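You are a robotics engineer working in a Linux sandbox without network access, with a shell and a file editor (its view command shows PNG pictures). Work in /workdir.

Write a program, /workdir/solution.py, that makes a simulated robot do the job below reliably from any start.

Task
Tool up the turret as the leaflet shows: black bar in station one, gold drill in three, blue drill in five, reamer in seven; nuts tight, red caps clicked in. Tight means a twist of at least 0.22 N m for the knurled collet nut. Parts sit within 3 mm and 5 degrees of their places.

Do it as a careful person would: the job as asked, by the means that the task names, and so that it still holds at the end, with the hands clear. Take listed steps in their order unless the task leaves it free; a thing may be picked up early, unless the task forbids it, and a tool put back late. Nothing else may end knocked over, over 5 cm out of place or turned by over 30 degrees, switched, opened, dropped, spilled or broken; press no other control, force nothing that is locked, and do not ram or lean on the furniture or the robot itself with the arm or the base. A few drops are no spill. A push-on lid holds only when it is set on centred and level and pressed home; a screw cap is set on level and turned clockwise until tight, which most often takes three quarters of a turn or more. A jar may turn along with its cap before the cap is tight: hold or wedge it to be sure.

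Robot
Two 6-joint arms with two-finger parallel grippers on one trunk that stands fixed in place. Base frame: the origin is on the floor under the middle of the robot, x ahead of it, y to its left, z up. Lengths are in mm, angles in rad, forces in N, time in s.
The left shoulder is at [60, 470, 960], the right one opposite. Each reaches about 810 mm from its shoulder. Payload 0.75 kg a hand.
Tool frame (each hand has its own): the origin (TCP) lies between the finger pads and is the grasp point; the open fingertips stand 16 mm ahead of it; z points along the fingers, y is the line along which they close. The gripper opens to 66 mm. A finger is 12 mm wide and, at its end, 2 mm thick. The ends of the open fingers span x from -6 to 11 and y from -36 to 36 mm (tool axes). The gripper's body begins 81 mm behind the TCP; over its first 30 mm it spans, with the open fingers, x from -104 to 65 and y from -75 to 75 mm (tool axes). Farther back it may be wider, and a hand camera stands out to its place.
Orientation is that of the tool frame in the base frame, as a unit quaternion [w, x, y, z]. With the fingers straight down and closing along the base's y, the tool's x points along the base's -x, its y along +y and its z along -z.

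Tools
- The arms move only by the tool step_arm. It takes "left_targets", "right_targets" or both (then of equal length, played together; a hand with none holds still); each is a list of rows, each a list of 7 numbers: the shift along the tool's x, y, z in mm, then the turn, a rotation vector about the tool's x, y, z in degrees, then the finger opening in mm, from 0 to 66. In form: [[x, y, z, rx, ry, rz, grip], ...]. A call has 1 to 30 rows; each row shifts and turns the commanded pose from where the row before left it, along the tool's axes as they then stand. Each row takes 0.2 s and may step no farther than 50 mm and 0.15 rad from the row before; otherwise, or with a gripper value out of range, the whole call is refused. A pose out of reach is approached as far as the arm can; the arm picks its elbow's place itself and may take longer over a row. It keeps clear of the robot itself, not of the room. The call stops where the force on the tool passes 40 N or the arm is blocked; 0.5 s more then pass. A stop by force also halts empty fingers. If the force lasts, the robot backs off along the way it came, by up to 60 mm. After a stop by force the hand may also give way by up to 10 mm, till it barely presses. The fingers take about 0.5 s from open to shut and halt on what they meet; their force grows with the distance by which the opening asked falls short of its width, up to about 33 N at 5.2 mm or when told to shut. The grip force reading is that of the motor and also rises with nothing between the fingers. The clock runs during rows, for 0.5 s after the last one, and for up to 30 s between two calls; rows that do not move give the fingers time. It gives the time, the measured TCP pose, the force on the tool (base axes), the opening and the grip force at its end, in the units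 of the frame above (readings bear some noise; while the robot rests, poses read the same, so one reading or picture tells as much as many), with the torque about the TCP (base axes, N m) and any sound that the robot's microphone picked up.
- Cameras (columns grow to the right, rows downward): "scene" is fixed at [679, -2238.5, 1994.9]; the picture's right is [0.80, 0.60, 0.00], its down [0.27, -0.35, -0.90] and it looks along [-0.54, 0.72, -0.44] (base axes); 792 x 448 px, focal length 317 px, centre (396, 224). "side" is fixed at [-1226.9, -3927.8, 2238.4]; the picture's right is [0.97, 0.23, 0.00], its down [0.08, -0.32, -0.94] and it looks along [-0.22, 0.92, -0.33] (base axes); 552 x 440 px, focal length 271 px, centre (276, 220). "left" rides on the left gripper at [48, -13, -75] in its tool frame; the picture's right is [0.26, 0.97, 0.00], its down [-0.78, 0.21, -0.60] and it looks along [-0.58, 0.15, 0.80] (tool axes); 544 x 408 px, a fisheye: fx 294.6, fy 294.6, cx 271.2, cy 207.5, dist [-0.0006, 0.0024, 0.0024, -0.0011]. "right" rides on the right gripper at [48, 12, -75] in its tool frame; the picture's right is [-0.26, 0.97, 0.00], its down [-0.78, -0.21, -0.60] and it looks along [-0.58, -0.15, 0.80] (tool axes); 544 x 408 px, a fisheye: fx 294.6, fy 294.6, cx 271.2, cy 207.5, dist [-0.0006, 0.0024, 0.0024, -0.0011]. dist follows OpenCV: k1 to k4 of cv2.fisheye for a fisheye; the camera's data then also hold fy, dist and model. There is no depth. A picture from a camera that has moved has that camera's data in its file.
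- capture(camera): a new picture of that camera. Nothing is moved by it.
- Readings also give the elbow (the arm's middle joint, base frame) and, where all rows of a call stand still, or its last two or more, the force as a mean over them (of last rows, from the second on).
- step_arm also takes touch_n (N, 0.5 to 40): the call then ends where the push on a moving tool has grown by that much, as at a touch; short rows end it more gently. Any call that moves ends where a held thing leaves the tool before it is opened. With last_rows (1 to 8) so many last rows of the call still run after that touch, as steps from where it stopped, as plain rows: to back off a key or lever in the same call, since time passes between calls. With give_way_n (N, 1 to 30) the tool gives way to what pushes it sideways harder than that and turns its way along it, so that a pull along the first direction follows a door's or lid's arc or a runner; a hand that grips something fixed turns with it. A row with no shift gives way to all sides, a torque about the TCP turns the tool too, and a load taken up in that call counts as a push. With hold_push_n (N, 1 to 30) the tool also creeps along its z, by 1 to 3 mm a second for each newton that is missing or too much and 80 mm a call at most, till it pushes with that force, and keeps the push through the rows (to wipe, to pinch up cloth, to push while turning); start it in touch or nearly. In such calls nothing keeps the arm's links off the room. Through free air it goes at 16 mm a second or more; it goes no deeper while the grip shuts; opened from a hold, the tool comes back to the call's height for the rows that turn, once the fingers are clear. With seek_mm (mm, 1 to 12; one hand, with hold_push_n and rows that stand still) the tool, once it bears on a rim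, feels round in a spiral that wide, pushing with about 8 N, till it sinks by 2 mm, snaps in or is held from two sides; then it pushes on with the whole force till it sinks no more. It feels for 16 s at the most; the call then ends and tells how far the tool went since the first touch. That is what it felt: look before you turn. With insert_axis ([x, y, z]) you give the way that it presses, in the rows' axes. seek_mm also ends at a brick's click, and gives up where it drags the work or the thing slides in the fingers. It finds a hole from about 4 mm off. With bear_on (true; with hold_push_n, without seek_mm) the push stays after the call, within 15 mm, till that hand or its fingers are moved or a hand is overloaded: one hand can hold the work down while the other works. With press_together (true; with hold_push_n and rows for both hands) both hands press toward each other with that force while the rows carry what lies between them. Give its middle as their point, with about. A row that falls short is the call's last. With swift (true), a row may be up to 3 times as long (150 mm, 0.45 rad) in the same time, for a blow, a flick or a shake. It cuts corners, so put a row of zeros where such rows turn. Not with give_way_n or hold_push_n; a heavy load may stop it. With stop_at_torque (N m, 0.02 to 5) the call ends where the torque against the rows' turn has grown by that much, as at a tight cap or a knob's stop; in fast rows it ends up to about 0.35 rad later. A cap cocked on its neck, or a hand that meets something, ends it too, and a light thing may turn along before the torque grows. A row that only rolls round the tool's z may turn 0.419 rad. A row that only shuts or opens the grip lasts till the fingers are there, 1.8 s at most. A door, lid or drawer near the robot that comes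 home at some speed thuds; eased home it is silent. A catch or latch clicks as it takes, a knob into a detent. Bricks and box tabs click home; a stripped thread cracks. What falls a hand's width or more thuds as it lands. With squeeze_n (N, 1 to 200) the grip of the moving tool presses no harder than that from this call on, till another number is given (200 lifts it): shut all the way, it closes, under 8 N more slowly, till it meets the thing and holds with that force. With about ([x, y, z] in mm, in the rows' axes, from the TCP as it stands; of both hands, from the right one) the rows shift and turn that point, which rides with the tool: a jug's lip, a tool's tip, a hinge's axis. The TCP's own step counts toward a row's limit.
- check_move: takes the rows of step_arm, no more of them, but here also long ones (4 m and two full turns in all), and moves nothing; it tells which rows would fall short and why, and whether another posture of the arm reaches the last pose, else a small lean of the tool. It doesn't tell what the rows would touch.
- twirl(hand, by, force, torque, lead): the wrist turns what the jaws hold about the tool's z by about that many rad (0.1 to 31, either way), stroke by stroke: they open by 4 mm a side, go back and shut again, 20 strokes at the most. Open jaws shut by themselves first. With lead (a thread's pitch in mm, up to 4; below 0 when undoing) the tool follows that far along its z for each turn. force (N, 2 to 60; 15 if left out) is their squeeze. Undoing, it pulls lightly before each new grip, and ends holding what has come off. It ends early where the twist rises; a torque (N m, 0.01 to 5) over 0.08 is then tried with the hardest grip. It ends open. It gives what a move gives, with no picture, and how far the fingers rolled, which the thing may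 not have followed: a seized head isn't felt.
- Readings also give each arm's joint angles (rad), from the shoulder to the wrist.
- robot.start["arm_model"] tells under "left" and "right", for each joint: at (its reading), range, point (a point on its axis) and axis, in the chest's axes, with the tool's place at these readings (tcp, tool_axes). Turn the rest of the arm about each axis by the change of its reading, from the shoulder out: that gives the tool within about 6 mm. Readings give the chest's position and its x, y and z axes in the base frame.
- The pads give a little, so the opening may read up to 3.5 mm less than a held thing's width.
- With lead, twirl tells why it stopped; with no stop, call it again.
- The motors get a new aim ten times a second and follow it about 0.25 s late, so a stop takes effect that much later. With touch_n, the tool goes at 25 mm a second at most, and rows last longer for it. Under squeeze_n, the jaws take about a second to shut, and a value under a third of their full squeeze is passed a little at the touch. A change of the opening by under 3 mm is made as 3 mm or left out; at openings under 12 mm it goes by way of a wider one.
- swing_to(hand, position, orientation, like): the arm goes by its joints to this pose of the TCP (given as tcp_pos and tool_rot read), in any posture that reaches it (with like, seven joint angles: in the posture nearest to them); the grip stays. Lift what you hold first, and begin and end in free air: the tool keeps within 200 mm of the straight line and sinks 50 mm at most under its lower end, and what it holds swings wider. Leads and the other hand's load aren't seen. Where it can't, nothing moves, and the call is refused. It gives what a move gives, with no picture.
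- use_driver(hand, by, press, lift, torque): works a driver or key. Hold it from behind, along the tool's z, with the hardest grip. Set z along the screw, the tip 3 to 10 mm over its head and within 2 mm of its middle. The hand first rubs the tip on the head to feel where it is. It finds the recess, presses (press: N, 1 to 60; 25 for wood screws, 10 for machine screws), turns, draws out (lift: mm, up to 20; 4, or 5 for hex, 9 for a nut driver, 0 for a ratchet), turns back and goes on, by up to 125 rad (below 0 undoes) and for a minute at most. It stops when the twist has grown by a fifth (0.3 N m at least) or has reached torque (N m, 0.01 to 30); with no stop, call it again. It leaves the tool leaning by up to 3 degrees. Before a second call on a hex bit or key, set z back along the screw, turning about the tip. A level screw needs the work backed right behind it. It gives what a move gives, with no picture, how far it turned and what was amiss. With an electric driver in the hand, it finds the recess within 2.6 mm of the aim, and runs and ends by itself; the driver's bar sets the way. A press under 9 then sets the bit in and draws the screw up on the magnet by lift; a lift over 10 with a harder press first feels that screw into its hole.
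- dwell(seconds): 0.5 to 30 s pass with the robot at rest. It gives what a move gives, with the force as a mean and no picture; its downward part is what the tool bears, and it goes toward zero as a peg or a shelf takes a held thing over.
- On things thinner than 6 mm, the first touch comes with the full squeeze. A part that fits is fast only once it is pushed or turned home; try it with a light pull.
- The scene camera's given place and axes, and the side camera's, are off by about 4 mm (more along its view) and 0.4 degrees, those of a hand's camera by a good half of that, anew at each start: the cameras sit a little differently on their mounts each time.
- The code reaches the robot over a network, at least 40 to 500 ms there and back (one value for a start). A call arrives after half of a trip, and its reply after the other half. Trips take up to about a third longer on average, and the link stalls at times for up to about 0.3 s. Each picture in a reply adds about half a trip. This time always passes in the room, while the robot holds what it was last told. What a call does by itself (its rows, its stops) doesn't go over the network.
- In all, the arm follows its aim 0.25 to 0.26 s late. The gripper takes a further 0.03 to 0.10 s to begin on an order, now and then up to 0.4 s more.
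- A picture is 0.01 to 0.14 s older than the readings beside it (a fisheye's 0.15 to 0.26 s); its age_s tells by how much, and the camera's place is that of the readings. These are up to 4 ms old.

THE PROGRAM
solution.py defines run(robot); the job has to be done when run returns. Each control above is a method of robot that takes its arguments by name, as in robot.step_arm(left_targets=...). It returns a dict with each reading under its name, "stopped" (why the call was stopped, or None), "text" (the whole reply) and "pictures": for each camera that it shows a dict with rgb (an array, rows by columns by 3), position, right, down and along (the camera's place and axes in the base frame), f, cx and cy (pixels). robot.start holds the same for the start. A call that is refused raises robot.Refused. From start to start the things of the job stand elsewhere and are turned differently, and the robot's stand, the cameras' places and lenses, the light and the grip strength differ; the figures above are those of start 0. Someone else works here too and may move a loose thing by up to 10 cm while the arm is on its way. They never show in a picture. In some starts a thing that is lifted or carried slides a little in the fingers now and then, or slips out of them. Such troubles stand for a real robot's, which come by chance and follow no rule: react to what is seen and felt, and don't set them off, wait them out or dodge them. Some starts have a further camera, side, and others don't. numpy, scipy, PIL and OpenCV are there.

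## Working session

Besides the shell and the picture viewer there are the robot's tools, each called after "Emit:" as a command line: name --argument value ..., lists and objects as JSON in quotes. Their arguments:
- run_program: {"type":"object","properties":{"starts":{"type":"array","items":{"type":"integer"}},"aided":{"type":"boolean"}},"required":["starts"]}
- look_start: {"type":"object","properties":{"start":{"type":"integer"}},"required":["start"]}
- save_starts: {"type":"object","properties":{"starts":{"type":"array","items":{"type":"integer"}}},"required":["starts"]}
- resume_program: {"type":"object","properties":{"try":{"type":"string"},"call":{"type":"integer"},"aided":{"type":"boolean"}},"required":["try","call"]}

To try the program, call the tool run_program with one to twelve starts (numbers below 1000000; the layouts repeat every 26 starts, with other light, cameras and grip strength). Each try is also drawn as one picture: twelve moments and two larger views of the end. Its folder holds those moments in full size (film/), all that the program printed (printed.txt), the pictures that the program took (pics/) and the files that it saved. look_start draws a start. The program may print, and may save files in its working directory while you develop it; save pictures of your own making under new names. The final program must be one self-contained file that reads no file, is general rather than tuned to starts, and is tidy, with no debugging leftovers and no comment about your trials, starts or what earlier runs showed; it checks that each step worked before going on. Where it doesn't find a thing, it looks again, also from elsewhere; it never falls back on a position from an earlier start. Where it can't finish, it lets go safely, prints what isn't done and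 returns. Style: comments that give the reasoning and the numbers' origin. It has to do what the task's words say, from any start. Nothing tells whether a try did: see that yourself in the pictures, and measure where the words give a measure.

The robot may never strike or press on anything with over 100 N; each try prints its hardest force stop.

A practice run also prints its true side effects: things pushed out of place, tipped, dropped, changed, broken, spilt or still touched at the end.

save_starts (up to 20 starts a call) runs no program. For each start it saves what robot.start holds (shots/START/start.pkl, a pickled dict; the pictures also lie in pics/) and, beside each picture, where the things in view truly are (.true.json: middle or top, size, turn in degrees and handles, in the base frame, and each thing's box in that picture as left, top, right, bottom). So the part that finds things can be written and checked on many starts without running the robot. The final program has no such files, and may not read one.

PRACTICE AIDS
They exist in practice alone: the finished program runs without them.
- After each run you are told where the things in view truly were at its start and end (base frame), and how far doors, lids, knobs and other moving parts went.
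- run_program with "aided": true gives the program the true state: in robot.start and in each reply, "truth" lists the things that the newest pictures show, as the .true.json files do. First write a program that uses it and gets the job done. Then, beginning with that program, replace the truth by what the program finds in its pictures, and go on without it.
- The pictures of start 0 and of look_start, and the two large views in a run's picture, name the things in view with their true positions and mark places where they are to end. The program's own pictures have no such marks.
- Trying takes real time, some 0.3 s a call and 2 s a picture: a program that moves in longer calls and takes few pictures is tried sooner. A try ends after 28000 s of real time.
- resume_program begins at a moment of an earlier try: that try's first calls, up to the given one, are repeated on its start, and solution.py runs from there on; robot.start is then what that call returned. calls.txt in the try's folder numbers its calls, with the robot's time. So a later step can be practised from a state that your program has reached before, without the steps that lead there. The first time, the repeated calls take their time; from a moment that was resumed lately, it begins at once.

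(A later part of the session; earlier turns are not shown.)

Emit:
run_program --starts '[104,105,107,108,109,112,114,115,116,118,119,120]' --aided true

```text
start 104: the program ran to its end; ended at 2603 s after 1494 calls; force stops 0; side effects: none; picture: runs/041_start104/film.png
truly, at the start (base frame, mm): boring holder middle [600.0, 212.0, 775.0], turned -49.0 degrees; reducing sleeve middle [688.0, -348.0, 759.0], turned 176.0 degrees; boring holder middle [310.0, 165.0, 775.0], turned 46.0 degrees; reducing sleeve middle [286.0, -203.0, 759.0], turned -85.0 degrees; collet holder middle [322.0, 278.0, 778.0], turned 54.0 degrees; spring collet middle [284.0, -406.0, 759.0], turned -131.0 degrees; collet holder middle [572.0, 109.0, 785.0], turned 149.0 degrees; spring collet middle [279.0, -319.0, 759.0], turned -157.0 degrees; twist drill middle [505.0, -273.0, 801.0], turned -90.0 degrees; boring bar middle [505.0, -327.0, 794.0], turned -90.0 degrees; reamer middle [505.0, -382.0, 796.0], turned -90.0 degrees; short spot drill middle [505.0, -438.0, 785.0], turned -90.0 degrees; knurled collet nut middle [279.0, -116.0, 753.0], turned 59.0 degrees; knurled collet nut middle [276.0, -12.0, 753.0], turned 45.0 degrees; blanking cap middle [590.0, -180.0, 754.0], turned -126.0 degrees; blanking cap middle [552.0, -493.0, 754.0], turned -125.0 degrees
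truly, at the end (base frame, mm): boring holder middle [362.0, -80.0, 801.0], turned -52.0 degrees; reducing sleeve middle [529.0, -80.0, 827.0], turned -146.0 degrees; boring holder middle [528.0, -80.0, 801.0], turned 5.0 degrees; reducing sleeve middle [362.0, -80.0, 827.0], turned 117.0 degrees; collet holder middle [445.0, 3.0, 804.0], turned 133.0 degrees; collet holder middle [445.0, -163.0, 804.0], turned 15.0 degrees; twist drill middle [445.0, -163.0, 872.0], turned 96.0 degrees; boring bar middle [362.0, -80.0, 855.0], turned 59.0 degrees; reamer middle [445.0, 3.0, 867.0], turned 146.0 degrees; short spot drill middle [529.0, -79.0, 846.0], turned 165.0 degrees; knurled collet nut middle [445.0, -163.0, 845.0], turned 167.0 degrees; knurled collet nut middle [445.0, 3.0, 845.0], turned 48.0 degrees; blanking cap middle [504.0, -139.0, 802.0], turned -119.0 degrees; blanking cap middle [386.0, -139.0, 802.0], turned 40.0 degrees; blanking cap middle [386.0, -21.0, 802.0], turned 51.0 degrees; blanking cap middle [504.0, -21.0, 802.0], turned -103.0 degrees
At the collet holder of station 7: the collet holder is not where it was.
At the reducing sleeve of station 1: the right arm was stopped in row 2 (right hand): the held thing left the tool; the commanded pose is now the measured one.
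The turret is tooled up.

start 105: the program ran to its end; ended at 1765 s after 1074 calls; force stops 0; side effects: none; picture: runs/041_start105/film.png
truly, at the start (base frame, mm): boring holder middle [335.0, 404.0, 775.0], turned 148.0 degrees; reducing sleeve middle [320.0, 159.0, 759.0], turned 31.0 degrees; boring holder middle [554.0, 149.0, 775.0], turned 95.0 degrees; reducing sleeve middle [618.0, -342.0, 759.0], turned -47.0 degrees; collet holder middle [321.0, 204.0, 763.0], turned -90.0 degrees; collet holder middle [644.0, 342.0, 778.0], turned -71.0 degrees; spring collet middle [274.0, -158.0, 759.0], turned 151.0 degrees; boring bar middle [505.0, -227.0, 794.0], turned -90.0 degrees; knurled collet nut middle [536.0, 411.0, 753.0], turned -13.0 degrees; knurled collet nut middle [296.0, 297.0, 753.0], turned 178.0 degrees; blanking cap middle [340.0, -363.0, 762.0], turned -127.0 degrees; blanking cap middle [445.0, -133.0, 754.0], turned 153.0 degrees; blanking cap middle [271.0, -214.0, 754.0], turned 0.0 degrees; leaflet middle [773.0, 39.0, 873.0], turned -83.0 degrees
truly, at the end (base frame, mm): boring holder middle [528.0, 20.0, 801.0], turned 1.0 degrees; reducing sleeve middle [527.0, 20.0, 827.0], turned -96.0 degrees; boring holder middle [362.0, 20.0, 801.0], turned 71.0 degrees; reducing sleeve middle [361.0, 20.0, 827.0], turned 2.0 degrees; collet holder middle [445.0, -63.0, 804.0], turned -114.0 degrees; collet holder middle [445.0, 103.0, 804.0], turned 17.0 degrees; twist drill middle [445.0, -63.0, 872.0], turned -134.0 degrees; boring bar middle [361.0, 20.0, 855.0], turned -168.0 degrees; reamer middle [444.0, 104.0, 867.0], turned 0.0 degrees; short spot drill middle [527.0, 20.0, 846.0], turned 37.0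 degrees; knurled collet nut middle [445.0, 103.0, 845.0], turned -93.0 degrees; knurled collet nut middle [445.0, -63.0, 845.0], turned -72.0 degrees; blanking cap middle [504.0, -38.0, 802.0], turned 20.0 degrees; blanking cap middle [386.0, 79.0, 802.0], turned 161.0 degrees; blanking cap middle [386.0, -39.0, 802.0], turned 137.0 degrees; blanking cap middle [504.0, 79.0, 802.0], turned -36.0 degrees
The turret is tooled up.

start 107: the program crashed; ended at 952 s after 654 calls; force stops 1, the hardest at 40 N; side effects: collet nut is still touched; collet nut does not stay where it was left; collet holder does not stay where it was left; reamer does not stay where it was left; collet does not stay where it was left; picture: runs/041_start107/film.png
truly, at the start (base frame, mm): boring holder middle [440.0, 299.0, 775.0], turned 180.0 degrees; boring holder middle [378.0, 109.0, 775.0], turned 173.0 degrees; reducing sleeve middle [482.0, -414.0, 759.0], turned -146.0 degrees; collet holder middle [363.0, 344.0, 778.0], turned -130.0 degrees; collet holder middle [660.0, 129.0, 778.0], turned -146.0 degrees; spring collet middle [628.0, -424.0, 759.0], turned -170.0 degrees; short spot drill middle [605.0, -338.0, 785.0], turned -90.0 degrees; knurled collet nut middle [564.0, 439.0, 753.0], turned 29.0 degrees; knurled collet nut middle [453.0, 175.0, 753.0], turned 19.0 degrees; blanking cap middle [392.0, -34.0, 754.0], turned -164.0 degrees; blanking cap middle [383.0, -262.0, 754.0], turned -64.0 degrees; blanking cap middle [387.0, -170.0, 754.0], turned -80.0 degrees; blanking cap middle [418.0, -95.0, 754.0], turned 11.0 degrees
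truly, at the end (base frame, mm): reducing sleeve middle [735.0, -190.0, 759.0], turned -180.0 degrees; boring holder middle [378.0, 109.0, 775.0], turned 173.0 degrees; collet holder middle [546.0, 102.0, 809.0], turned -124.0 degrees; spring collet middle [545.0, -63.0, 835.0], turned 115.0 degrees; collet holder middle [545.0, -63.0, 804.0], turned -138.0 degrees; spring collet middle [546.0, 101.0, 840.0], turned 56.0 degrees; twist drill middle [545.0, -62.0, 872.0], turned -77.0 degrees; reamer middle [546.0, 100.0, 872.0], turned -135.0 degrees; knurled collet nut middle [547.0, 101.0, 850.0], turned 3.0 degrees; blanking cap middle [604.0, 79.0, 802.0], turned -179.0 degrees; blanking cap middle [604.0, -39.0, 802.0], turned 155.0 degrees; blanking cap middle [486.0, -39.0, 802.0], turned 115.0 degrees; blanking cap middle [486.0, 79.0, 802.0], turned 115.0 degrees; leaflet middle [839.0, 100.0, 873.0], turned -80.0 degrees
ft)
    ~~~~~~~~~^^^^^^^^^^^
  File "solution.py", line 2098, in rise
    rig.follow(hand, [q + lag * giving(hand, q, self.hold.pad) for q in path])
    ~~~~~~~~~~^^^^^^^^^^^^^^^^^^^^^^^^^^^^^^^^^^^^^^^^^^^^^^^^^^^^^^^^^^^^^^^^
  File "solution.py", line 2892, in <lambda>
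    setattr(cls,name,lambda self,*a,**k: fn(old,self,*a,**k))
                                         ~~^^^^^^^^^^^^^^^^^
  File "solution.py", line 2916, in _
    try: old(self,hand,path,*a,**k)
         ~~~^^^^^^^^^^^^^^^^^^^^^^^
  File "solution.py", line 1115, in follow
    while not self.send(hand, arm.rows(path) + [arm.row()] * rest):
              ~~~~~~~~~^^^^^^^^^^^^^^^^^^^^^^^^^^^^^^^^^^^^^^^^^^^
  File "solution.py", line 1104, in send
    raise Trouble(f"the {hand} arm was {stopped}")
<run_path>.Trouble: the left arm was stopped in row 1 (left hand): the force on the tool passed its limit at 40 N (the readings are from after the stop); the commanded pose is now the measured one

During handling of the above exception, another exception occurred:

Traceback (most recent call last):
  File "solution.py", line 3008, in run
    try: _run(Spy(robot))
         ~~~~^^^^^^^^^^^^
  File "solution.py", line 2839, in run
    job.work()
    ~~~~~~~~^^
  File "solution.py", line 2834, in work
    mishaps += not self.withdraw()
                   ~~~~~~~~~~~~~^^
  File "solution.py", line 2792, in withdraw
    self.free_hand(hand)
    ~~~~~~~~~~~~~~^^^^^^
  File "solution.py", line 2783, in free_hand
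    self.carry.lower(self.scout.bench.p[2])
    ~~~~~~~~~~~~~~~~^^^^^^^^^^^^^^^^^^^^^^^
  File "solution.py", line 2892, in <lambda>
    setattr(cls,name,lambda self,*a,**k: fn(old,self,*a,**k))
                                         ~~^^^^^^^^^^^^^^^^^
  File "solution.py", line 2954, in _
    f();TRACE[0]=f;r=None
    ~^^
  File "solution.py", line 2953, in f
    m=self.foot()-ref(self,*a);out.append('%.1f,%.1f,%.1f(%.0f)'%(*m,self.arm.lead[2]))
                  ~~~^^^^^^^^^
  File "solution.py", line 2958, in <lambda>
    traced('feel_down',lambda s,p,*a:p);traced('lower',lambda s,*a:s.site.pose.p);traced('click_in',lambda s:s.site.pose.p)
                                                                   ^^^^^^^^^^^
AttributeError: 'NoneType' object has no attribute 'pose'

start 108: the program ran to its end; ended at 1972 s after 1184 calls; force stops 1, the hardest at 40 N; side effects: none; picture: runs/041_start108/film.png
truly, at the start (base frame, mm): boring holder middle [519.0, 326.0, 775.0], turned -127.0 degrees; reducing sleeve middle [297.0, -73.0, 759.0], turned 6.0 degrees; boring holder middle [591.0, 107.0, 775.0], turned 169.0 degrees; reducing sleeve middle [617.0, -398.0, 759.0], turned -12.0 degrees; collet holder middle [578.0, 27.0, 778.0], turned 60.0 degrees; spring collet middle [462.0, -215.0, 759.0], turned -105.0 degrees; collet holder middle [353.0, 299.0, 762.0], turned -151.0 degrees; spring collet middle [460.0, -407.0, 759.0], turned 136.0 degrees; twist drill middle [505.0, -273.0, 801.0], turned -90.0 degrees; boring bar middle [505.0, -327.0, 794.0], turned -90.0 degrees; knurled collet nut middle [318.0, 198.0, 753.0], turned -4.0 degrees; knurled collet nut middle [282.0, 104.0, 753.0], turned -147.0 degrees; blanking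 cap middle [398.0, -564.0, 754.0], turned -117.0 degrees; blanking cap middle [292.0, -197.0, 754.0], turned 19.0 degrees; blanking cap middle [578.0, -246.0, 754.0], turned -41.0 degrees; leaflet middle [757.0, -129.0, 873.0], turned -94.0 degrees
truly, at the end (base frame, mm): boring holder middle [362.0, -80.0, 801.0], turned 70.0 degrees; reducing sleeve middle [362.0, -81.0, 827.0], turned -40.0 degrees; boring holder middle [528.0, -80.0, 801.0], turned -160.0 degrees; reducing sleeve middle [528.0, -80.0, 827.0], turned 21.0 degrees; collet holder middle [445.0, 3.0, 804.0], turned 40.0 degrees; collet holder middle [445.0, -163.0, 804.0], turned 83.0 degrees; spring collet middle [445.0, 2.0, 835.0], turned -170.0 degrees; twist drill middle [444.0, -163.0, 872.0], turned -102.0 degrees; boring bar middle [362.0, -80.0, 855.0], turned -90.0 degrees; reamer middle [445.0, 2.0, 867.0], turned 126.0 degrees; short spot drill middle [528.0, -79.0, 846.0], turned 150.0 degrees; knurled collet nut middle [445.0, -163.0, 845.0], turned -21.0 degrees; knurled collet nut middle [445.0, 3.0, 845.0], turned 43.0 degrees; blanking cap middle [504.0, -139.0, 802.0], turned -107.0 degrees; blanking cap middle [386.0, -139.0, 802.0], turned 10.0 degrees; blanking cap middle [386.0, -21.0, 802.0], turned 24.0 degrees
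At the red cap of station 4: a red cap has been moved.
The turret is tooled up.

start 109: the program ran to its end; ended at 2448 s after 1488 calls; force stops 5, the hardest at 40 N; side effects: none; picture: runs/041_start109/film.png
truly, at the start (base frame, mm): boring holder middle [723.0, 285.0, 775.0], turned -117.0 degrees; reducing sleeve middle [335.0, 65.0, 759.0], turned -153.0 degrees; boring holder middle [372.0, 406.0, 775.0], turned 56.0 degrees; reducing sleeve middle [624.0, -130.0, 759.0], turned -112.0 degrees; collet holder middle [545.0, 376.0, 778.0], turned -31.0 degrees; spring collet middle [510.0, -208.0, 759.0], turned 59.0 degrees; collet holder middle [572.0, 159.0, 778.0], turned 113.0 degrees; spring collet middle [745.0, -263.0, 759.0], turned 124.0 degrees; reamer middle [555.0, -282.0, 796.0], turned -90.0 degrees; knurled collet nut middle [375.0, 148.0, 753.0], turned 26.0 degrees; knurled collet nut middle [343.0, 287.0, 753.0], turned 116.0 degrees; blanking cap middle [333.0, -434.0, 754.0], turned 115.0 degrees; blanking cap middle [349.0, -105.0, 754.0], turned 37.0 degrees
truly, at the end (base frame, mm): boring holder middle [412.0, 20.0, 801.0], turned -125.0 degrees; reducing sleeve middle [578.0, 20.0, 827.0], turned 135.0 degrees; boring holder middle [578.0, 20.0, 801.0], turned 135.0 degrees; reducing sleeve middle [412.0, 20.0, 827.0], turned -90.0 degrees; collet holder middle [495.0, -63.0, 804.0], turned -88.0 degrees; spring collet middle [495.0, 103.0, 835.0], turned -165.0 degrees; collet holder middle [495.0, 103.0, 804.0], turned 143.0 degrees; twist drill middle [495.0, -63.0, 872.0], turned -115.0 degrees; boring bar middle [411.0, 20.0, 855.0], turned -134.0 degrees; reamer middle [495.0, 103.0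, 867.0], turned -90.0 degrees; short spot drill middle [579.0, 20.0, 846.0], turned 168.0 degrees; knurled collet nut middle [495.0, -63.0, 845.0], turned 8.0 degrees; knurled collet nut middle [495.0, 103.0, 845.0], turned -121.0 degrees; blanking cap middle [554.0, 79.0, 802.0], turned 148.0 degrees; blanking cap middle [554.0, -39.0, 802.0], turned 27.0 degrees; blanking cap middle [436.0, -39.0, 802.0], turned -118.0 degrees
At the collet holder of station 3: the fingers did not close on the collet holder.
At the boring holder of station 5: the boring holder does not come up.
Putting down the boring holder: the boring holder does not come up.
At the boring holder of station 5: the left arm cannot follow a straight line there.
The turret is tooled up.

start 112: the program ran to its end; ended at 1886 s after 1302 calls; force stops 0; side effects: none; picture: runs/041_start112/film.png
truly, at the start (base frame, mm): boring holder middle [618.0, 421.0, 775.0], turned -55.0 degrees; reducing sleeve middle [426.0, -24.0, 759.0], turned -73.0 degrees; boring holder middle [586.0, 157.0, 775.0], turned 95.0 degrees; reducing sleeve middle [621.0, 94.0, 759.0], turned -108.0 degrees; collet holder middle [410.0, 468.0, 778.0], turned 118.0 degrees; spring collet middle [602.0, -269.0, 759.0], turned -115.0 degrees; collet holder middle [313.0, 297.0, 778.0], turned 130.0 degrees; spring collet middle [272.0, -213.0, 759.0], turned -70.0 degrees; twist drill middle [505.0, -73.0, 801.0], turned -90.0 degrees; boring bar middle [505.0, -127.0, 794.0], turned -90.0 degrees; reamer middle [505.0, -182.0, 796.0], turned -90.0 degrees; short spot drill middle [505.0, -238.0, 785.0], turned -90.0 degrees; knurled collet nut middle [511.0, 499.0, 753.0], turned -34.0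 degrees; knurled collet nut middle [299.0, 380.0, 753.0], turned -53.0 degrees; blanking cap middle [298.0, 93.0, 754.0], turned 161.0 degrees; blanking cap middle [273.0, -9.0, 754.0], turned 179.0 degrees
truly, at the end (base frame, mm): boring holder middle [528.0, 120.0, 801.0], turned -78.0 degrees; reducing sleeve middle [361.0, 120.0, 827.0], turned -102.0 degrees; boring holder middle [362.0, 120.0, 801.0], turned -123.0 degrees; reducing sleeve middle [529.0, 120.0, 827.0], turned -137.0 degrees; collet holder middle [445.0, 203.0, 804.0], turned -147.0 degrees; collet holder middle [445.0, 37.0, 804.0], turned -179.0 degrees; spring collet middle [445.0, 203.0, 835.0], turned 9.0 degrees; twist drill middle [445.0, 36.0, 872.0], turned -151.0 degrees; boring bar middle [361.0, 120.0, 855.0], turned -117.0 degrees; reamer middle [445.0, 203.0, 867.0], turned -103.0 degrees; short spot drill middle [529.0, 120.0, 846.0], turned 28.0 degrees; knurled collet nut middle [445.0, 203.0, 845.0], turned 41.0 degrees; knurled collet nut middle [445.0, 37.0, 845.0], turned -48.0 degrees; blanking cap middle [386.0, 179.0, 802.0], turned -61.0 degrees; blanking cap middle [504.0, 61.0, 802.0], turned -97.0 degrees; blanking cap middle [386.0, 61.0, 802.0], turned 52.0 degrees
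At the chuck with the reamer for station 7: the right arm has no clear way.
The turret is tooled up.

start 114: the program ran to its end; ended at 1997 s after 1281 calls; force stops 2, the hardest at 40 N; side effects: none; picture: runs/041_start114/film.png
truly, at the start (base frame, mm): boring holder middle [478.0, 537.0, 763.0], turned -145.0 degrees; boring holder middle [642.0, 184.0, 775.0], turned 87.0 degrees; reducing sleeve middle [744.0, -325.0, 759.0], turned -24.0 degrees; collet holder middle [723.0, 287.0, 778.0], turned -113.0 degrees; spring collet middle [454.0, -115.0, 759.0], turned 116.0 degrees; collet holder middle [539.0, 409.0, 778.0], turned -95.0 degrees; spring collet middle [654.0, -159.0, 759.0], turned 58.0 degrees; twist drill middle [555.0, -172.0, 801.0], turned -90.0 degrees; boring bar middle [555.0, -227.0, 794.0], turned -90.0 degrees; reamer middle [555.0, -282.0, 796.0], turned -90.0 degrees; short spot drill middle [555.0, -337.0, 785.0], turned -90.0 degrees; knurled collet nut middle [388.0, 299.0, 753.0], turned 67.0 degrees; knurled collet nut middle [725.0, 362.0, 753.0], turned -148.0 degrees; blanking cap middle [348.0, -96.0, 754.0], turned 77.0 degrees; blanking cap middle [619.0, -251.0, 754.0], turned 4.0 degrees; blanking cap middle [406.0, -441.0, 754.0], turned 137.0 degrees
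truly, at the end (base frame, mm): boring holder middle [412.0, 20.0, 801.0], turned -152.0 degrees; reducing sleeve middle [578.0, 20.0, 827.0], turned -10.0 degrees; boring holder middle [578.0, 20.0, 801.0], turned 75.0 degrees; reducing sleeve middle [412.0, 20.0, 827.0], turned -75.0 degrees; collet holder middle [495.0, -63.0, 804.0], turned 99.0 degrees; collet holder middle [495.0, 103.0, 804.0], turned -26.0 degrees; twist drill middle [496.0, -63.0, 872.0], turned 152.0 degrees; boring bar middle [412.0, 20.0, 855.0], turned -144.0 degrees; reamer middle [494.0, 103.0, 867.0], turned 126.0 degrees; short spot drill middle [578.0, 20.0, 846.0], turned -142.0 degrees; knurled collet nut middle [495.0, 103.0, 845.0], turned 176.0 degrees; knurled collet nut middle [495.0, -63.0, 845.0], turned 41.0 degrees; blanking cap middle [436.0, -39.0, 802.0], turned 126.0 degrees; blanking cap middle [436.0, 79.0, 802.0], turned -142.0 degrees; blanking cap middle [554.0, -38.0, 802.0], turned 36.0 degrees; blanking cap middle [554.0, 79.0, 802.0], turned 71.0 degrees
The turret is tooled up.

start 115: the program ran to its end; ended at 1860 s after 1193 calls; force stops 0; side effects: none; picture: runs/041_start115/film.png
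truly, at the start (base frame, mm): boring holder middle [348.0, 386.0, 775.0], turned -138.0 degrees; reducing sleeve middle [574.0, -162.0, 759.0], turned -91.0 degrees; boring holder middle [463.0, 383.0, 775.0], turned 170.0 degrees; collet holder middle [626.0, 316.0, 778.0], turned -60.0 degrees; spring collet middle [353.0, -486.0, 759.0], turned -95.0 degrees; collet holder middle [456.0, 163.0, 778.0], turned 170.0 degrees; spring collet middle [466.0, -347.0, 759.0], turned 39.0 degrees; twist drill middle [505.0, -173.0, 801.0], turned -90.0 degrees; boring bar middle [505.0, -227.0, 794.0], turned -90.0 degrees; reamer middle [505.0, -282.0, 796.0], turned -90.0 degrees; short spot drill middle [505.0, -338.0, 785.0], turned -90.0 degrees; knurled collet nut middle [356.0, 214.0, 753.0], turned 145.0 degrees; knurled collet nut middle [274.0, 130.0, 753.0], turned 85.0 degrees; blanking cap middle [580.0, -56.0, 754.0], turned -122.0 degrees; blanking cap middle [290.0, -46.0, 754.0], turned 49.0 degrees; blanking cap middle [280.0, -319.0, 754.0], turned -167.0 degrees
truly, at the end (base frame, mm): boring holder middle [362.0, 20.0, 801.0], turned -44.0 degrees; reducing sleeve middle [362.0, 20.0, 827.0], turned -56.0 degrees; boring holder middle [528.0, 20.0, 801.0], turned -74.0 degrees; reducing sleeve middle [528.0, 19.0, 827.0], turned -79.0 degrees; collet holder middle [445.0, -63.0, 804.0], turned -49.0 degrees; spring collet middle [445.0, 102.0, 835.0], turned -157.0 degrees; collet holder middle [445.0, 103.0, 804.0], turned 113.0 degrees; twist drill middle [445.0, -62.0, 872.0], turned -94.0 degrees; boring bar middle [362.0, 20.0, 855.0], turned -146.0 degrees; reamer middle [445.0, 102.0, 867.0], turned -137.0 degrees; short spot drill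 middle [528.0, 19.0, 846.0], turned 155.0 degrees; knurled collet nut middle [445.0, 103.0, 845.0], turned -144.0 degrees; knurled collet nut middle [445.0, -63.0, 845.0], turned 42.0 degrees; blanking cap middle [386.0, 79.0, 802.0], turned -114.0 degrees; blanking cap middle [386.0, -39.0, 802.0], turned -101.0 degrees; blanking cap middle [504.0, 79.0, 802.0], turned 52.0 degrees
The turret is tooled up.

start 116: the program ran to its end; ended at 2008 s after 1253 calls; force stops 0; side effects: none; picture: runs/041_start116/film.png
truly, at the start (base frame, mm): boring holder middle [347.0, 65.0, 775.0], turned 32.0 degrees; reducing sleeve middle [334.0, -51.0, 759.0], turned -163.0 degrees; boring holder middle [343.0, 148.0, 775.0], turned -10.0 degrees; reducing sleeve middle [317.0, -231.0, 759.0], turned 132.0 degrees; collet holder middle [682.0, 258.0, 778.0], turned -51.0 degrees; spring collet middle [350.0, -559.0, 759.0], turned 168.0 degrees; collet holder middle [455.0, 61.0, 778.0], turned -121.0 degrees; spring collet middle [601.0, -361.0, 759.0], turned -146.0 degrees; twist drill middle [555.0, -272.0, 801.0], turned -90.0 degrees; boring bar middle [555.0, -327.0, 794.0], turned -90.0 degrees; reamer middle [555.0, -382.0, 796.0], turned -90.0 degrees; short spot drill middle [555.0, -437.0, 785.0], turned -90.0 degrees; knurled collet nut middle [319.0, -154.0, 753.0], turned 156.0 degrees; knurled collet nut middle [404.0, 278.0, 753.0], turned -166.0 degrees; blanking cap middle [635.0, -472.0, 754.0], turned -56.0 degrees; blanking cap middle [460.0, -227.0, 754.0], turned 165.0 degrees
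truly, at the end (base frame, mm): boring holder middle [578.0, -80.0, 801.0], turned -22.0 degrees; reducing sleeve middle [412.0, -81.0, 827.0], turned 162.0 degrees; boring holder middle [412.0, -80.0, 801.0], turned 122.0 degrees; reducing sleeve middle [579.0, -80.0, 827.0], turned -22.0 degrees; collet holder middle [495.0, 3.0, 804.0], turned 176.0 degrees; collet holder middle [495.0, -163.0, 804.0], turned 139.0 degrees; twist drill middle [495.0, -163.0, 872.0], turned 117.0 degrees; boring bar middle [412.0, -81.0, 855.0], turned -75.0 degrees; reamer middle [494.0, 3.0, 867.0], turned 110.0 degrees; short spot drill middle [579.0, -80.0, 846.0], turned -175.0 degrees; knurled collet nut middle [495.0, -163.0, 845.0], turned 154.0 degrees; knurled collet nut middle [495.0, 3.0, 845.0], turned 153.0 degrees; blanking cap middle [554.0, -138.0, 802.0], turned -23.0 degrees; blanking cap middle [554.0, -21.0, 802.0], turned 121.0 degrees; blanking cap middle [436.0, -21.0, 802.0], turned 131.0 degrees; blanking cap middle [436.0, -139.0, 802.0], turned 138.0 degrees
At the chuck with the gold drill for station 3: the left arm has no clear way.
Withdrawing: the left arm has no clear way.
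The turret is tooled up.

start 118: the program crashed; ended at 1869 s after 1073 calls; force stops 2, the hardest at 40 N; side effects: collet nut is still touched; twist drill does not stay where it was left; collet holder does not stay where it was left; collet does not stay where it was left; collet nut does not stay where it was left; picture: runs/041_start118/film.png
truly, at the start (base frame, mm): boring holder middle [435.0, 285.0, 775.0], turned -149.0 degrees; reducing sleeve middle [347.0, -126.0, 759.0], turned 26.0 degrees; boring holder middle [497.0, 61.0, 775.0], turned -17.0 degrees; reducing sleeve middle [621.0, -186.0, 759.0], turned 74.0 degrees; collet holder middle [683.0, 208.0, 778.0], turned -89.0 degrees; spring collet middle [305.0, -354.0, 759.0], turned -139.0 degrees; collet holder middle [564.0, 271.0, 778.0], turned -21.0 degrees; spring collet middle [318.0, -425.0, 759.0], turned 56.0 degrees; twist drill middle [555.0, -272.0, 801.0], turned -90.0 degrees; boring bar middle [555.0, -327.0, 794.0], turned -90.0 degrees; knurled collet nut middle [364.0, 191.0, 753.0], turned 18.0 degrees; knurled collet nut middle [396.0, 56.0, 753.0], turned 112.0 degrees; blanking cap middle [333.0, -204.0, 754.0], turned -106.0 degrees; blanking cap middle [502.0, -404.0, 754.0], turned 92.0 degrees; blanking cap middle [615.0, -315.0, 754.0], turned 129.0 degrees
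truly, at the end (base frame, mm): boring holder middle [435.0, 285.0, 775.0], turned -149.0 degrees; reducing sleeve middle [347.0, -126.0, 759.0], turned 26.0 degrees; boring holder middle [497.0, 61.0, 775.0], turned -17.0 degrees; reducing sleeve middle [621.0, -186.0, 759.0], turned 74.0 degrees; collet holder middle [412.0, -79.0, 809.0], turned 142.0 degrees; spring collet middle [413.0, -78.0, 840.0], turned 162.0 degrees; collet holder middle [495.0, 3.0, 804.0], turned -40.0 degrees; spring collet middle [495.0, 3.0, 835.0], turned -108.0 degrees; twist drill middle [414.0, -77.0, 877.0], turned -47.0 degrees; reamer middle [495.0, 3.0, 867.0], turned 127.0 degrees; knurled collet nut middle [495.0, 3.0, 845.0], turned 38.0 degrees; knurled collet nut middle [413.0, -78.0, 850.0], turned 154.0 degrees; blanking cap middle [436.0, -139.0, 802.0], turned -136.0 degrees; blanking cap middle [554.0, -21.0, 802.0], turned 119.0 degrees; blanking cap middle [436.0, -21.0, 802.0], turned -170.0 degrees; blanking cap middle [554.0, -138.0, 802.0], turned 61.0 degrees
)
    ~~~~~~~~~^^^^^^^^^^^
  File "solution.py", line 2098, in rise
    rig.follow(hand, [q + lag * giving(hand, q, self.hold.pad) for q in path])
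    ~~~~~~~~~~^^^^^^^^^^^^^^^^^^^^^^^^^^^^^^^^^^^^^^^^^^^^^^^^^^^^^^^^^^^^^^^^
  File "solution.py", line 2892, in <lambda>
    setattr(cls,name,lambda self,*a,**k: fn(old,self,*a,**k))
                                         ~~^^^^^^^^^^^^^^^^^
  File "solution.py", line 2916, in _
    try: old(self,hand,path,*a,**k)
         ~~~^^^^^^^^^^^^^^^^^^^^^^^
  File "solution.py", line 1115, in follow
    while not self.send(hand, arm.rows(path) + [arm.row()] * rest):
              ~~~~~~~~~^^^^^^^^^^^^^^^^^^^^^^^^^^^^^^^^^^^^^^^^^^^
  File "solution.py", line 1104, in send
    raise Trouble(f"the {hand} arm was {stopped}")
<run_path>.Trouble: the right arm was stopped in row 1 (right hand): the force on the tool passed its limit at 40 N (the readings are from after the stop); the commanded pose is now the measured one

During handling of the above exception, another exception occurred:

Traceback (most recent call last):
  File "solution.py", line 3008, in run
    try: _run(Spy(robot))
         ~~~~^^^^^^^^^^^^
  File "solution.py", line 2839, in run
    job.work()
    ~~~~~~~~^^
  File "solution.py", line 2834, in work
    mishaps += not self.withdraw()
                   ~~~~~~~~~~~~~^^
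  File "solution.py", line 2792, in withdraw
    self.free_hand(hand)
    ~~~~~~~~~~~~~~^^^^^^
  File "solution.py", line 2783, in free_hand
    self.carry.lower(self.scout.bench.p[2])
    ~~~~~~~~~~~~~~~~^^^^^^^^^^^^^^^^^^^^^^^
  File "solution.py", line 2892, in <lambda>
    setattr(cls,name,lambda self,*a,**k: fn(old,self,*a,**k))
                                         ~~^^^^^^^^^^^^^^^^^
  File "solution.py", line 2954, in _
    f();TRACE[0]=f;r=None
    ~^^
  File "solution.py", line 2953, in f
    m=self.foot()-ref(self,*a);out.append('%.1f,%.1f,%.1f(%.0f)'%(*m,self.arm.lead[2]))
                  ~~~^^^^^^^^^
  File "solution.py", line 2958, in <lambda>
    traced('feel_down',lambda s,p,*a:p);traced('lower',lambda s,*a:s.site.pose.p);traced('click_in',lambda s:s.site.pose.p)
                                                                   ^^^^^^^^^^^
AttributeError: 'NoneType' object has no attribute 'pose'

start 119: the program ran to its end; ended at 2166 s after 1346 calls; force stops 0; side effects: none; picture: runs/041_start119/film.png
truly, at the start (base frame, mm): boring holder middle [316.0, 409.0, 775.0], turned -46.0 degrees; reducing sleeve middle [455.0, -211.0, 759.0], turned 174.0 degrees; boring holder middle [456.0, 521.0, 775.0], turned 149.0 degrees; reducing sleeve middle [285.0, -96.0, 759.0], turned 139.0 degrees; collet holder middle [602.0, 410.0, 778.0], turned 37.0 degrees; spring collet middle [594.0, 67.0, 759.0], turned -86.0 degrees; collet holder middle [556.0, 220.0, 778.0], turned 141.0 degrees; spring collet middle [291.0, -247.0, 759.0], turned -157.0 degrees; twist drill middle [505.0, -73.0, 801.0], turned -90.0 degrees; boring bar middle [505.0, -127.0, 794.0], turned -90.0 degrees; reamer middle [505.0, -182.0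, 796.0], turned -90.0 degrees; short spot drill middle [505.0, -238.0, 785.0], turned -90.0 degrees; knurled collet nut middle [290.0, 315.0, 753.0], turned -145.0 degrees; knurled collet nut middle [329.0, 523.0, 753.0], turned -78.0 degrees; blanking cap middle [627.0, -174.0, 754.0], turned -164.0 degrees; blanking cap middle [304.0, 30.0, 754.0], turned 117.0 degrees
truly, at the end (base frame, mm): boring holder middle [362.0, 120.0, 801.0], turned 170.0 degrees; reducing sleeve middle [361.0, 121.0, 827.0], turned 80.0 degrees; boring holder middle [528.0, 120.0, 801.0], turned -152.0 degrees; reducing sleeve middle [529.0, 119.0, 827.0], turned 178.0 degrees; collet holder middle [445.0, 203.0, 804.0], turned 112.0 degrees; collet holder middle [445.0, 37.0, 804.0], turned -125.0 degrees; twist drill middle [445.0, 38.0, 872.0], turned 65.0 degrees; boring bar middle [362.0, 121.0, 855.0], turned 25.0 degrees; reamer middle [445.0, 203.0, 867.0], turned -109.0 degrees; short spot drill middle [529.0, 119.0, 846.0], turned 25.0 degrees; knurled collet nut middle [445.0, 203.0, 845.0], turned 93.0 degrees; knurled collet nut middle [445.0, 37.0, 845.0], turned 173.0 degrees; blanking cap middle [504.0, 179.0, 802.0], turned -88.0 degrees; blanking cap middle [504.0, 61.0, 802.0], turned 7.0 degrees; blanking cap middle [386.0, 61.0, 802.0], turned -86.0 degrees; blanking cap middle [386.0, 179.0, 802.0], turned 157.0 degrees
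At the red cap of station 2: a red cap has been moved.
At the chuck with the reamer for station 7: the right arm has no clear way.
The turret is tooled up.

start 120: the program ran to its end; ended at 1810 s after 1148 calls; force stops 0; side effects: none; picture: runs/041_start120/film.png
truly, at the start (base frame, mm): boring holder middle [548.0, 337.0, 775.0], turned -157.0 degrees; reducing sleeve middle [461.0, -422.0, 759.0], turned -56.0 degrees; boring holder middle [592.0, 241.0, 775.0], turned 41.0 degrees; reducing sleeve middle [616.0, -353.0, 759.0], turned 103.0 degrees; collet holder middle [523.0, 102.0, 778.0], turned -31.0 degrees; spring collet middle [605.0, -237.0, 759.0], turned 8.0 degrees; collet holder middle [284.0, 183.0, 778.0], turned -111.0 degrees; spring collet middle [587.0, -159.0, 759.0], turned 164.0 degrees; twist drill middle [505.0, -222.0, 801.0], turned -90.0 degrees; boring bar middle [505.0, -277.0, 794.0], turned -90.0 degrees; reamer middle [505.0, -332.0, 796.0], turned -90.0 degrees; short spot drill middle [505.0, -387.0, 785.0], turned -90.0 degrees; knurled collet nut middle [281.0, 43.0, 753.0], turned 19.0 degrees; knurled collet nut middle [433.0, 378.0, 753.0], turned 5.0 degrees; blanking cap middle [301.0, -144.0, 754.0], turned -56.0 degrees; blanking cap middle [689.0, -357.0, 754.0], turned -61.0 degrees
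truly, at the end (base frame, mm): boring holder middle [362.0, -30.0, 801.0], turned -123.0 degrees; reducing sleeve middle [528.0, -29.0, 827.0], turned 102.0 degrees; boring holder middle [528.0, -30.0, 801.0], turned -135.0 degrees; reducing sleeve middle [362.0, -31.0, 827.0], turned 147.0 degrees; collet holder middle [445.0, -112.0, 804.0], turned 175.0 degrees; spring collet middle [444.0, 52.0, 835.0], turned 78.0 degrees; collet holder middle [445.0, 53.0, 804.0], turned -11.0 degrees; twist drill middle [444.0, -113.0, 872.0], turned -140.0 degrees; boring bar middle [362.0, -31.0, 855.0], turned 44.0 degrees; reamer middle [444.0, 52.0, 867.0], turned 153.0 degrees; short spot drill middle [528.0, -30.0, 846.0], turned 77.0 degrees; knurled collet nut middle [445.0, -112.0, 845.0], turned 156.0 degrees; knurled collet nut middle [445.0, 53.0, 845.0], turned 78.0 degrees; blanking cap middle [504.0, 29.0, 802.0], turned 61.0 degrees; blanking cap middle [386.0, 29.0, 802.0], turned -6.0 degrees; blanking cap middle [386.0, -89.0, 802.0], turned 64.0 degrees
The turret is tooled up.
```

```bash
cd /workdir; ulimit -v 3000000; for r in 107 118; do echo == $r; grep -v swing runs/041_start$r/log.txt | tail -22 | cut -c1-190; done
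```

```text
== 107
  look v82 a0.67 n94 dfoot [ 0.2 -0.2 -0.2] dax 0.6 corr [ 0.2  0.2 -0.1] T[-1.6  0.2  0.5] t0/0 y116
  mouth [ 0.   0.3 -0.4] a0.42 T[-1.4 -0.6 -0.6] t0/0 y-30
   feel_down True 0.2,-0.5,19.1(0) -0.7,-0.3,14.3(-0) -0.1,-0.5,10.0(-0) -0.1,-0.3,5.2(1) -0.3,-0.3,3.1(-0) -0.2,-0.0,1.2(-1) -0.8,0.1,0.3(-2) F [-2.6  2.8  4.9] lead [ 0.7 -0.1 -1.5] call 5
   lower None -0.7,0.3,-0.2(-2) -0.1,-0.0,-0.3(-4) 0.9,-0.9,0.0(-8) F [-3.   1.7 10.2] lead [-0.7  1.2 -7.7] call 517
 AT the collet nut of station 7 v [83] a0.65 c1.00 n136 [ 1.7 -1.  96.9] home True T[-1.5  1.   1.2] t0/1 y116 t 698.4
SPANNER left collet nut lean 30 spin 380 call 522
    T[-1.5  1.   1.2] t0/1 y116 w 41.0
 AT the collet nut of station 7 v [85, 86] a0.62 c1.00 n275 [ 0.6 -0.2 92.1] home True T[-0.5  0.3  0. ] t0/1 y4 t 902.3
STATE 11 call 598 t 902.3
DO the chuck with the reamer for station 7 7 f 0
STATE 12 call 598 t 902.3
DO the chuck with the reamer for station 7 1 f 0
TAKE chuck with the reamer left lean 30 h80 spin 350 open 58 cost 0.0 [-0.8 83.4 25.4] lift 62.0 call 598 t 902.3
  confirm v [87, 88] [1, 1] a0.63 c1.00 d [ 3.1 -0.6 -0.8] 
      !! 619 stopped in row 1 (left hand): the force on the tool passed its limit at 40 N (the readings are from after the stop); the commanded pose is now the measured one None
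PRINT At the chuck with the reamer for station 7: the left arm was stopped in row 1 (left hand): the force on the tool passed its limit at 40 N (the readings are from after the stop); the co
      !! 630 stopped in row 1 (left hand): the arm was blocked; the commanded pose is now the measured one None
PRINT Putting down the chuck with the reamer: the left arm was stopped in row 1 (left hand): the arm was blocked; the commanded pose is now the measured one. call 630
      !! 642 stopped in row 1 (left hand): the arm was blocked; the commanded pose is now the measured one None
PRINT Putting down the chuck with the reamer: the left arm was stopped in row 1 (left hand): the arm was blocked; the commanded pose is now the measured one. call 642
      !! 654 stopped in row 1 (left hand): the arm was blocked; the commanded pose is now the measured one None
PRINT Putting down the chuck with the reamer: the left arm was stopped in row 1 (left hand): the arm was blocked; the commanded pose is now the measured one. call 654
== 118
  confirm v [127, 128] [1, 1] a0.75 c1.00 d [ 0.5 -0.6 -0.6] T[-0.5 -0.5 -0.4] t0/0 y-137
      !! 1001 None pop
  look v129 a0.63 n84 dfoot [ 0.5 -0.2 -0.1] dax 0.7 corr [0.1 0.1 0. ] T[-0.5  0.3 -0.3] t0/0 y-137
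 PUT [-58.7 -58.7  47.5] spin 150 cost 0.3 lift 37.0 w 28.5 call 1005
  look v130 a0.63 n84 dfoot [ 0.  -0.1  0. ] dax 0.1 corr [0.2 0.1 0.2] T[ 0.2  0.4 -0.9] t1/1 y-136
   feel_down True -0.4,1.3,18.1(0) -1.0,0.3,13.9(-1) -1.1,0.4,9.5(-0) -0.4,0.6,6.4(-0) -0.8,0.4,3.6(0) 0.2,0.7,1.1(0) 0.4,0.8,-1.0(-0) 0.8,0.8,-1.3(-2) 0.4,-0.2,-4.4(-2) F [1.7 0.2 4.1] lead
      !! 1020 None snap
   lower None 0.4,-0.2,10.1(0) 0.6,-0.1,2.3(-2) 0.7,0.0,2.2(-3) 1.1,-0.4,1.3(-5) 1.3,-0.3,1.2(-8) F [ 0.7 -1.3 15.5] lead [-0.8  0.4 -7.8] call 1021
   click_in None 1.3,-0.3,1.2(-8) F [ 0.7 -1.3 15.5] lead [-0.8  0.4 -7.8] call 1021
 AT the red cap of station 2 v [131] a0.74 c1.00 n118 [ 0.2 -0.  48.7] home True T[-0.4 -0.3 -0.5] t0/0 y-136 t 1815.3
STATE 19 call 1026 t 1815.3
DO the chuck with the gold drill for station 3 3 f 1
TAKE chuck with the gold drill right lean 20 h80 spin 130 open 58 cost 0.0 [-82.8   0.   25.9] lift 62.0 call 1026 t 1815.3
  confirm v [132, 133] [1, 1] a0.66 c1.00 d [-0.4 -0.8 -0.4] 
      !! 1044 stopped in row 1 (right hand): the force on the tool passed its limit at 40 N (the readings are from after the stop); the commanded pose is now the measured one None
PRINT At the chuck with the gold drill for station 3: the right arm was stopped in row 1 (right hand): the force on the tool passed its limit at 40 N (the readings are from after the stop); 
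      !! 1053 stopped in row 1 (right hand): the arm was blocked; the commanded pose is now the measured one None
PRINT Putting down the chuck with the gold drill: the right arm was stopped in row 1 (right hand): the arm was blocked; the commanded pose is now the measured one. call 1053
      !! 1063 stopped in row 1 (right hand): the force on the tool passed its limit at 40 N (the readings are from after the stop); the commanded pose is now the measured one None
PRINT Putting down the chuck with the gold drill: the right arm was stopped in row 1 (right hand): the force on the tool passed its limit at 40 N (the readings are from after the stop); the 
      !! 1073 stopped in row 1 (right hand): the arm was blocked; the commanded pose is now the measured one None
PRINT Putting down the chuck with the gold drill: the right arm was stopped in row 1 (right hand): the arm was blocked; the commanded pose is now the measured one. call 1073
```

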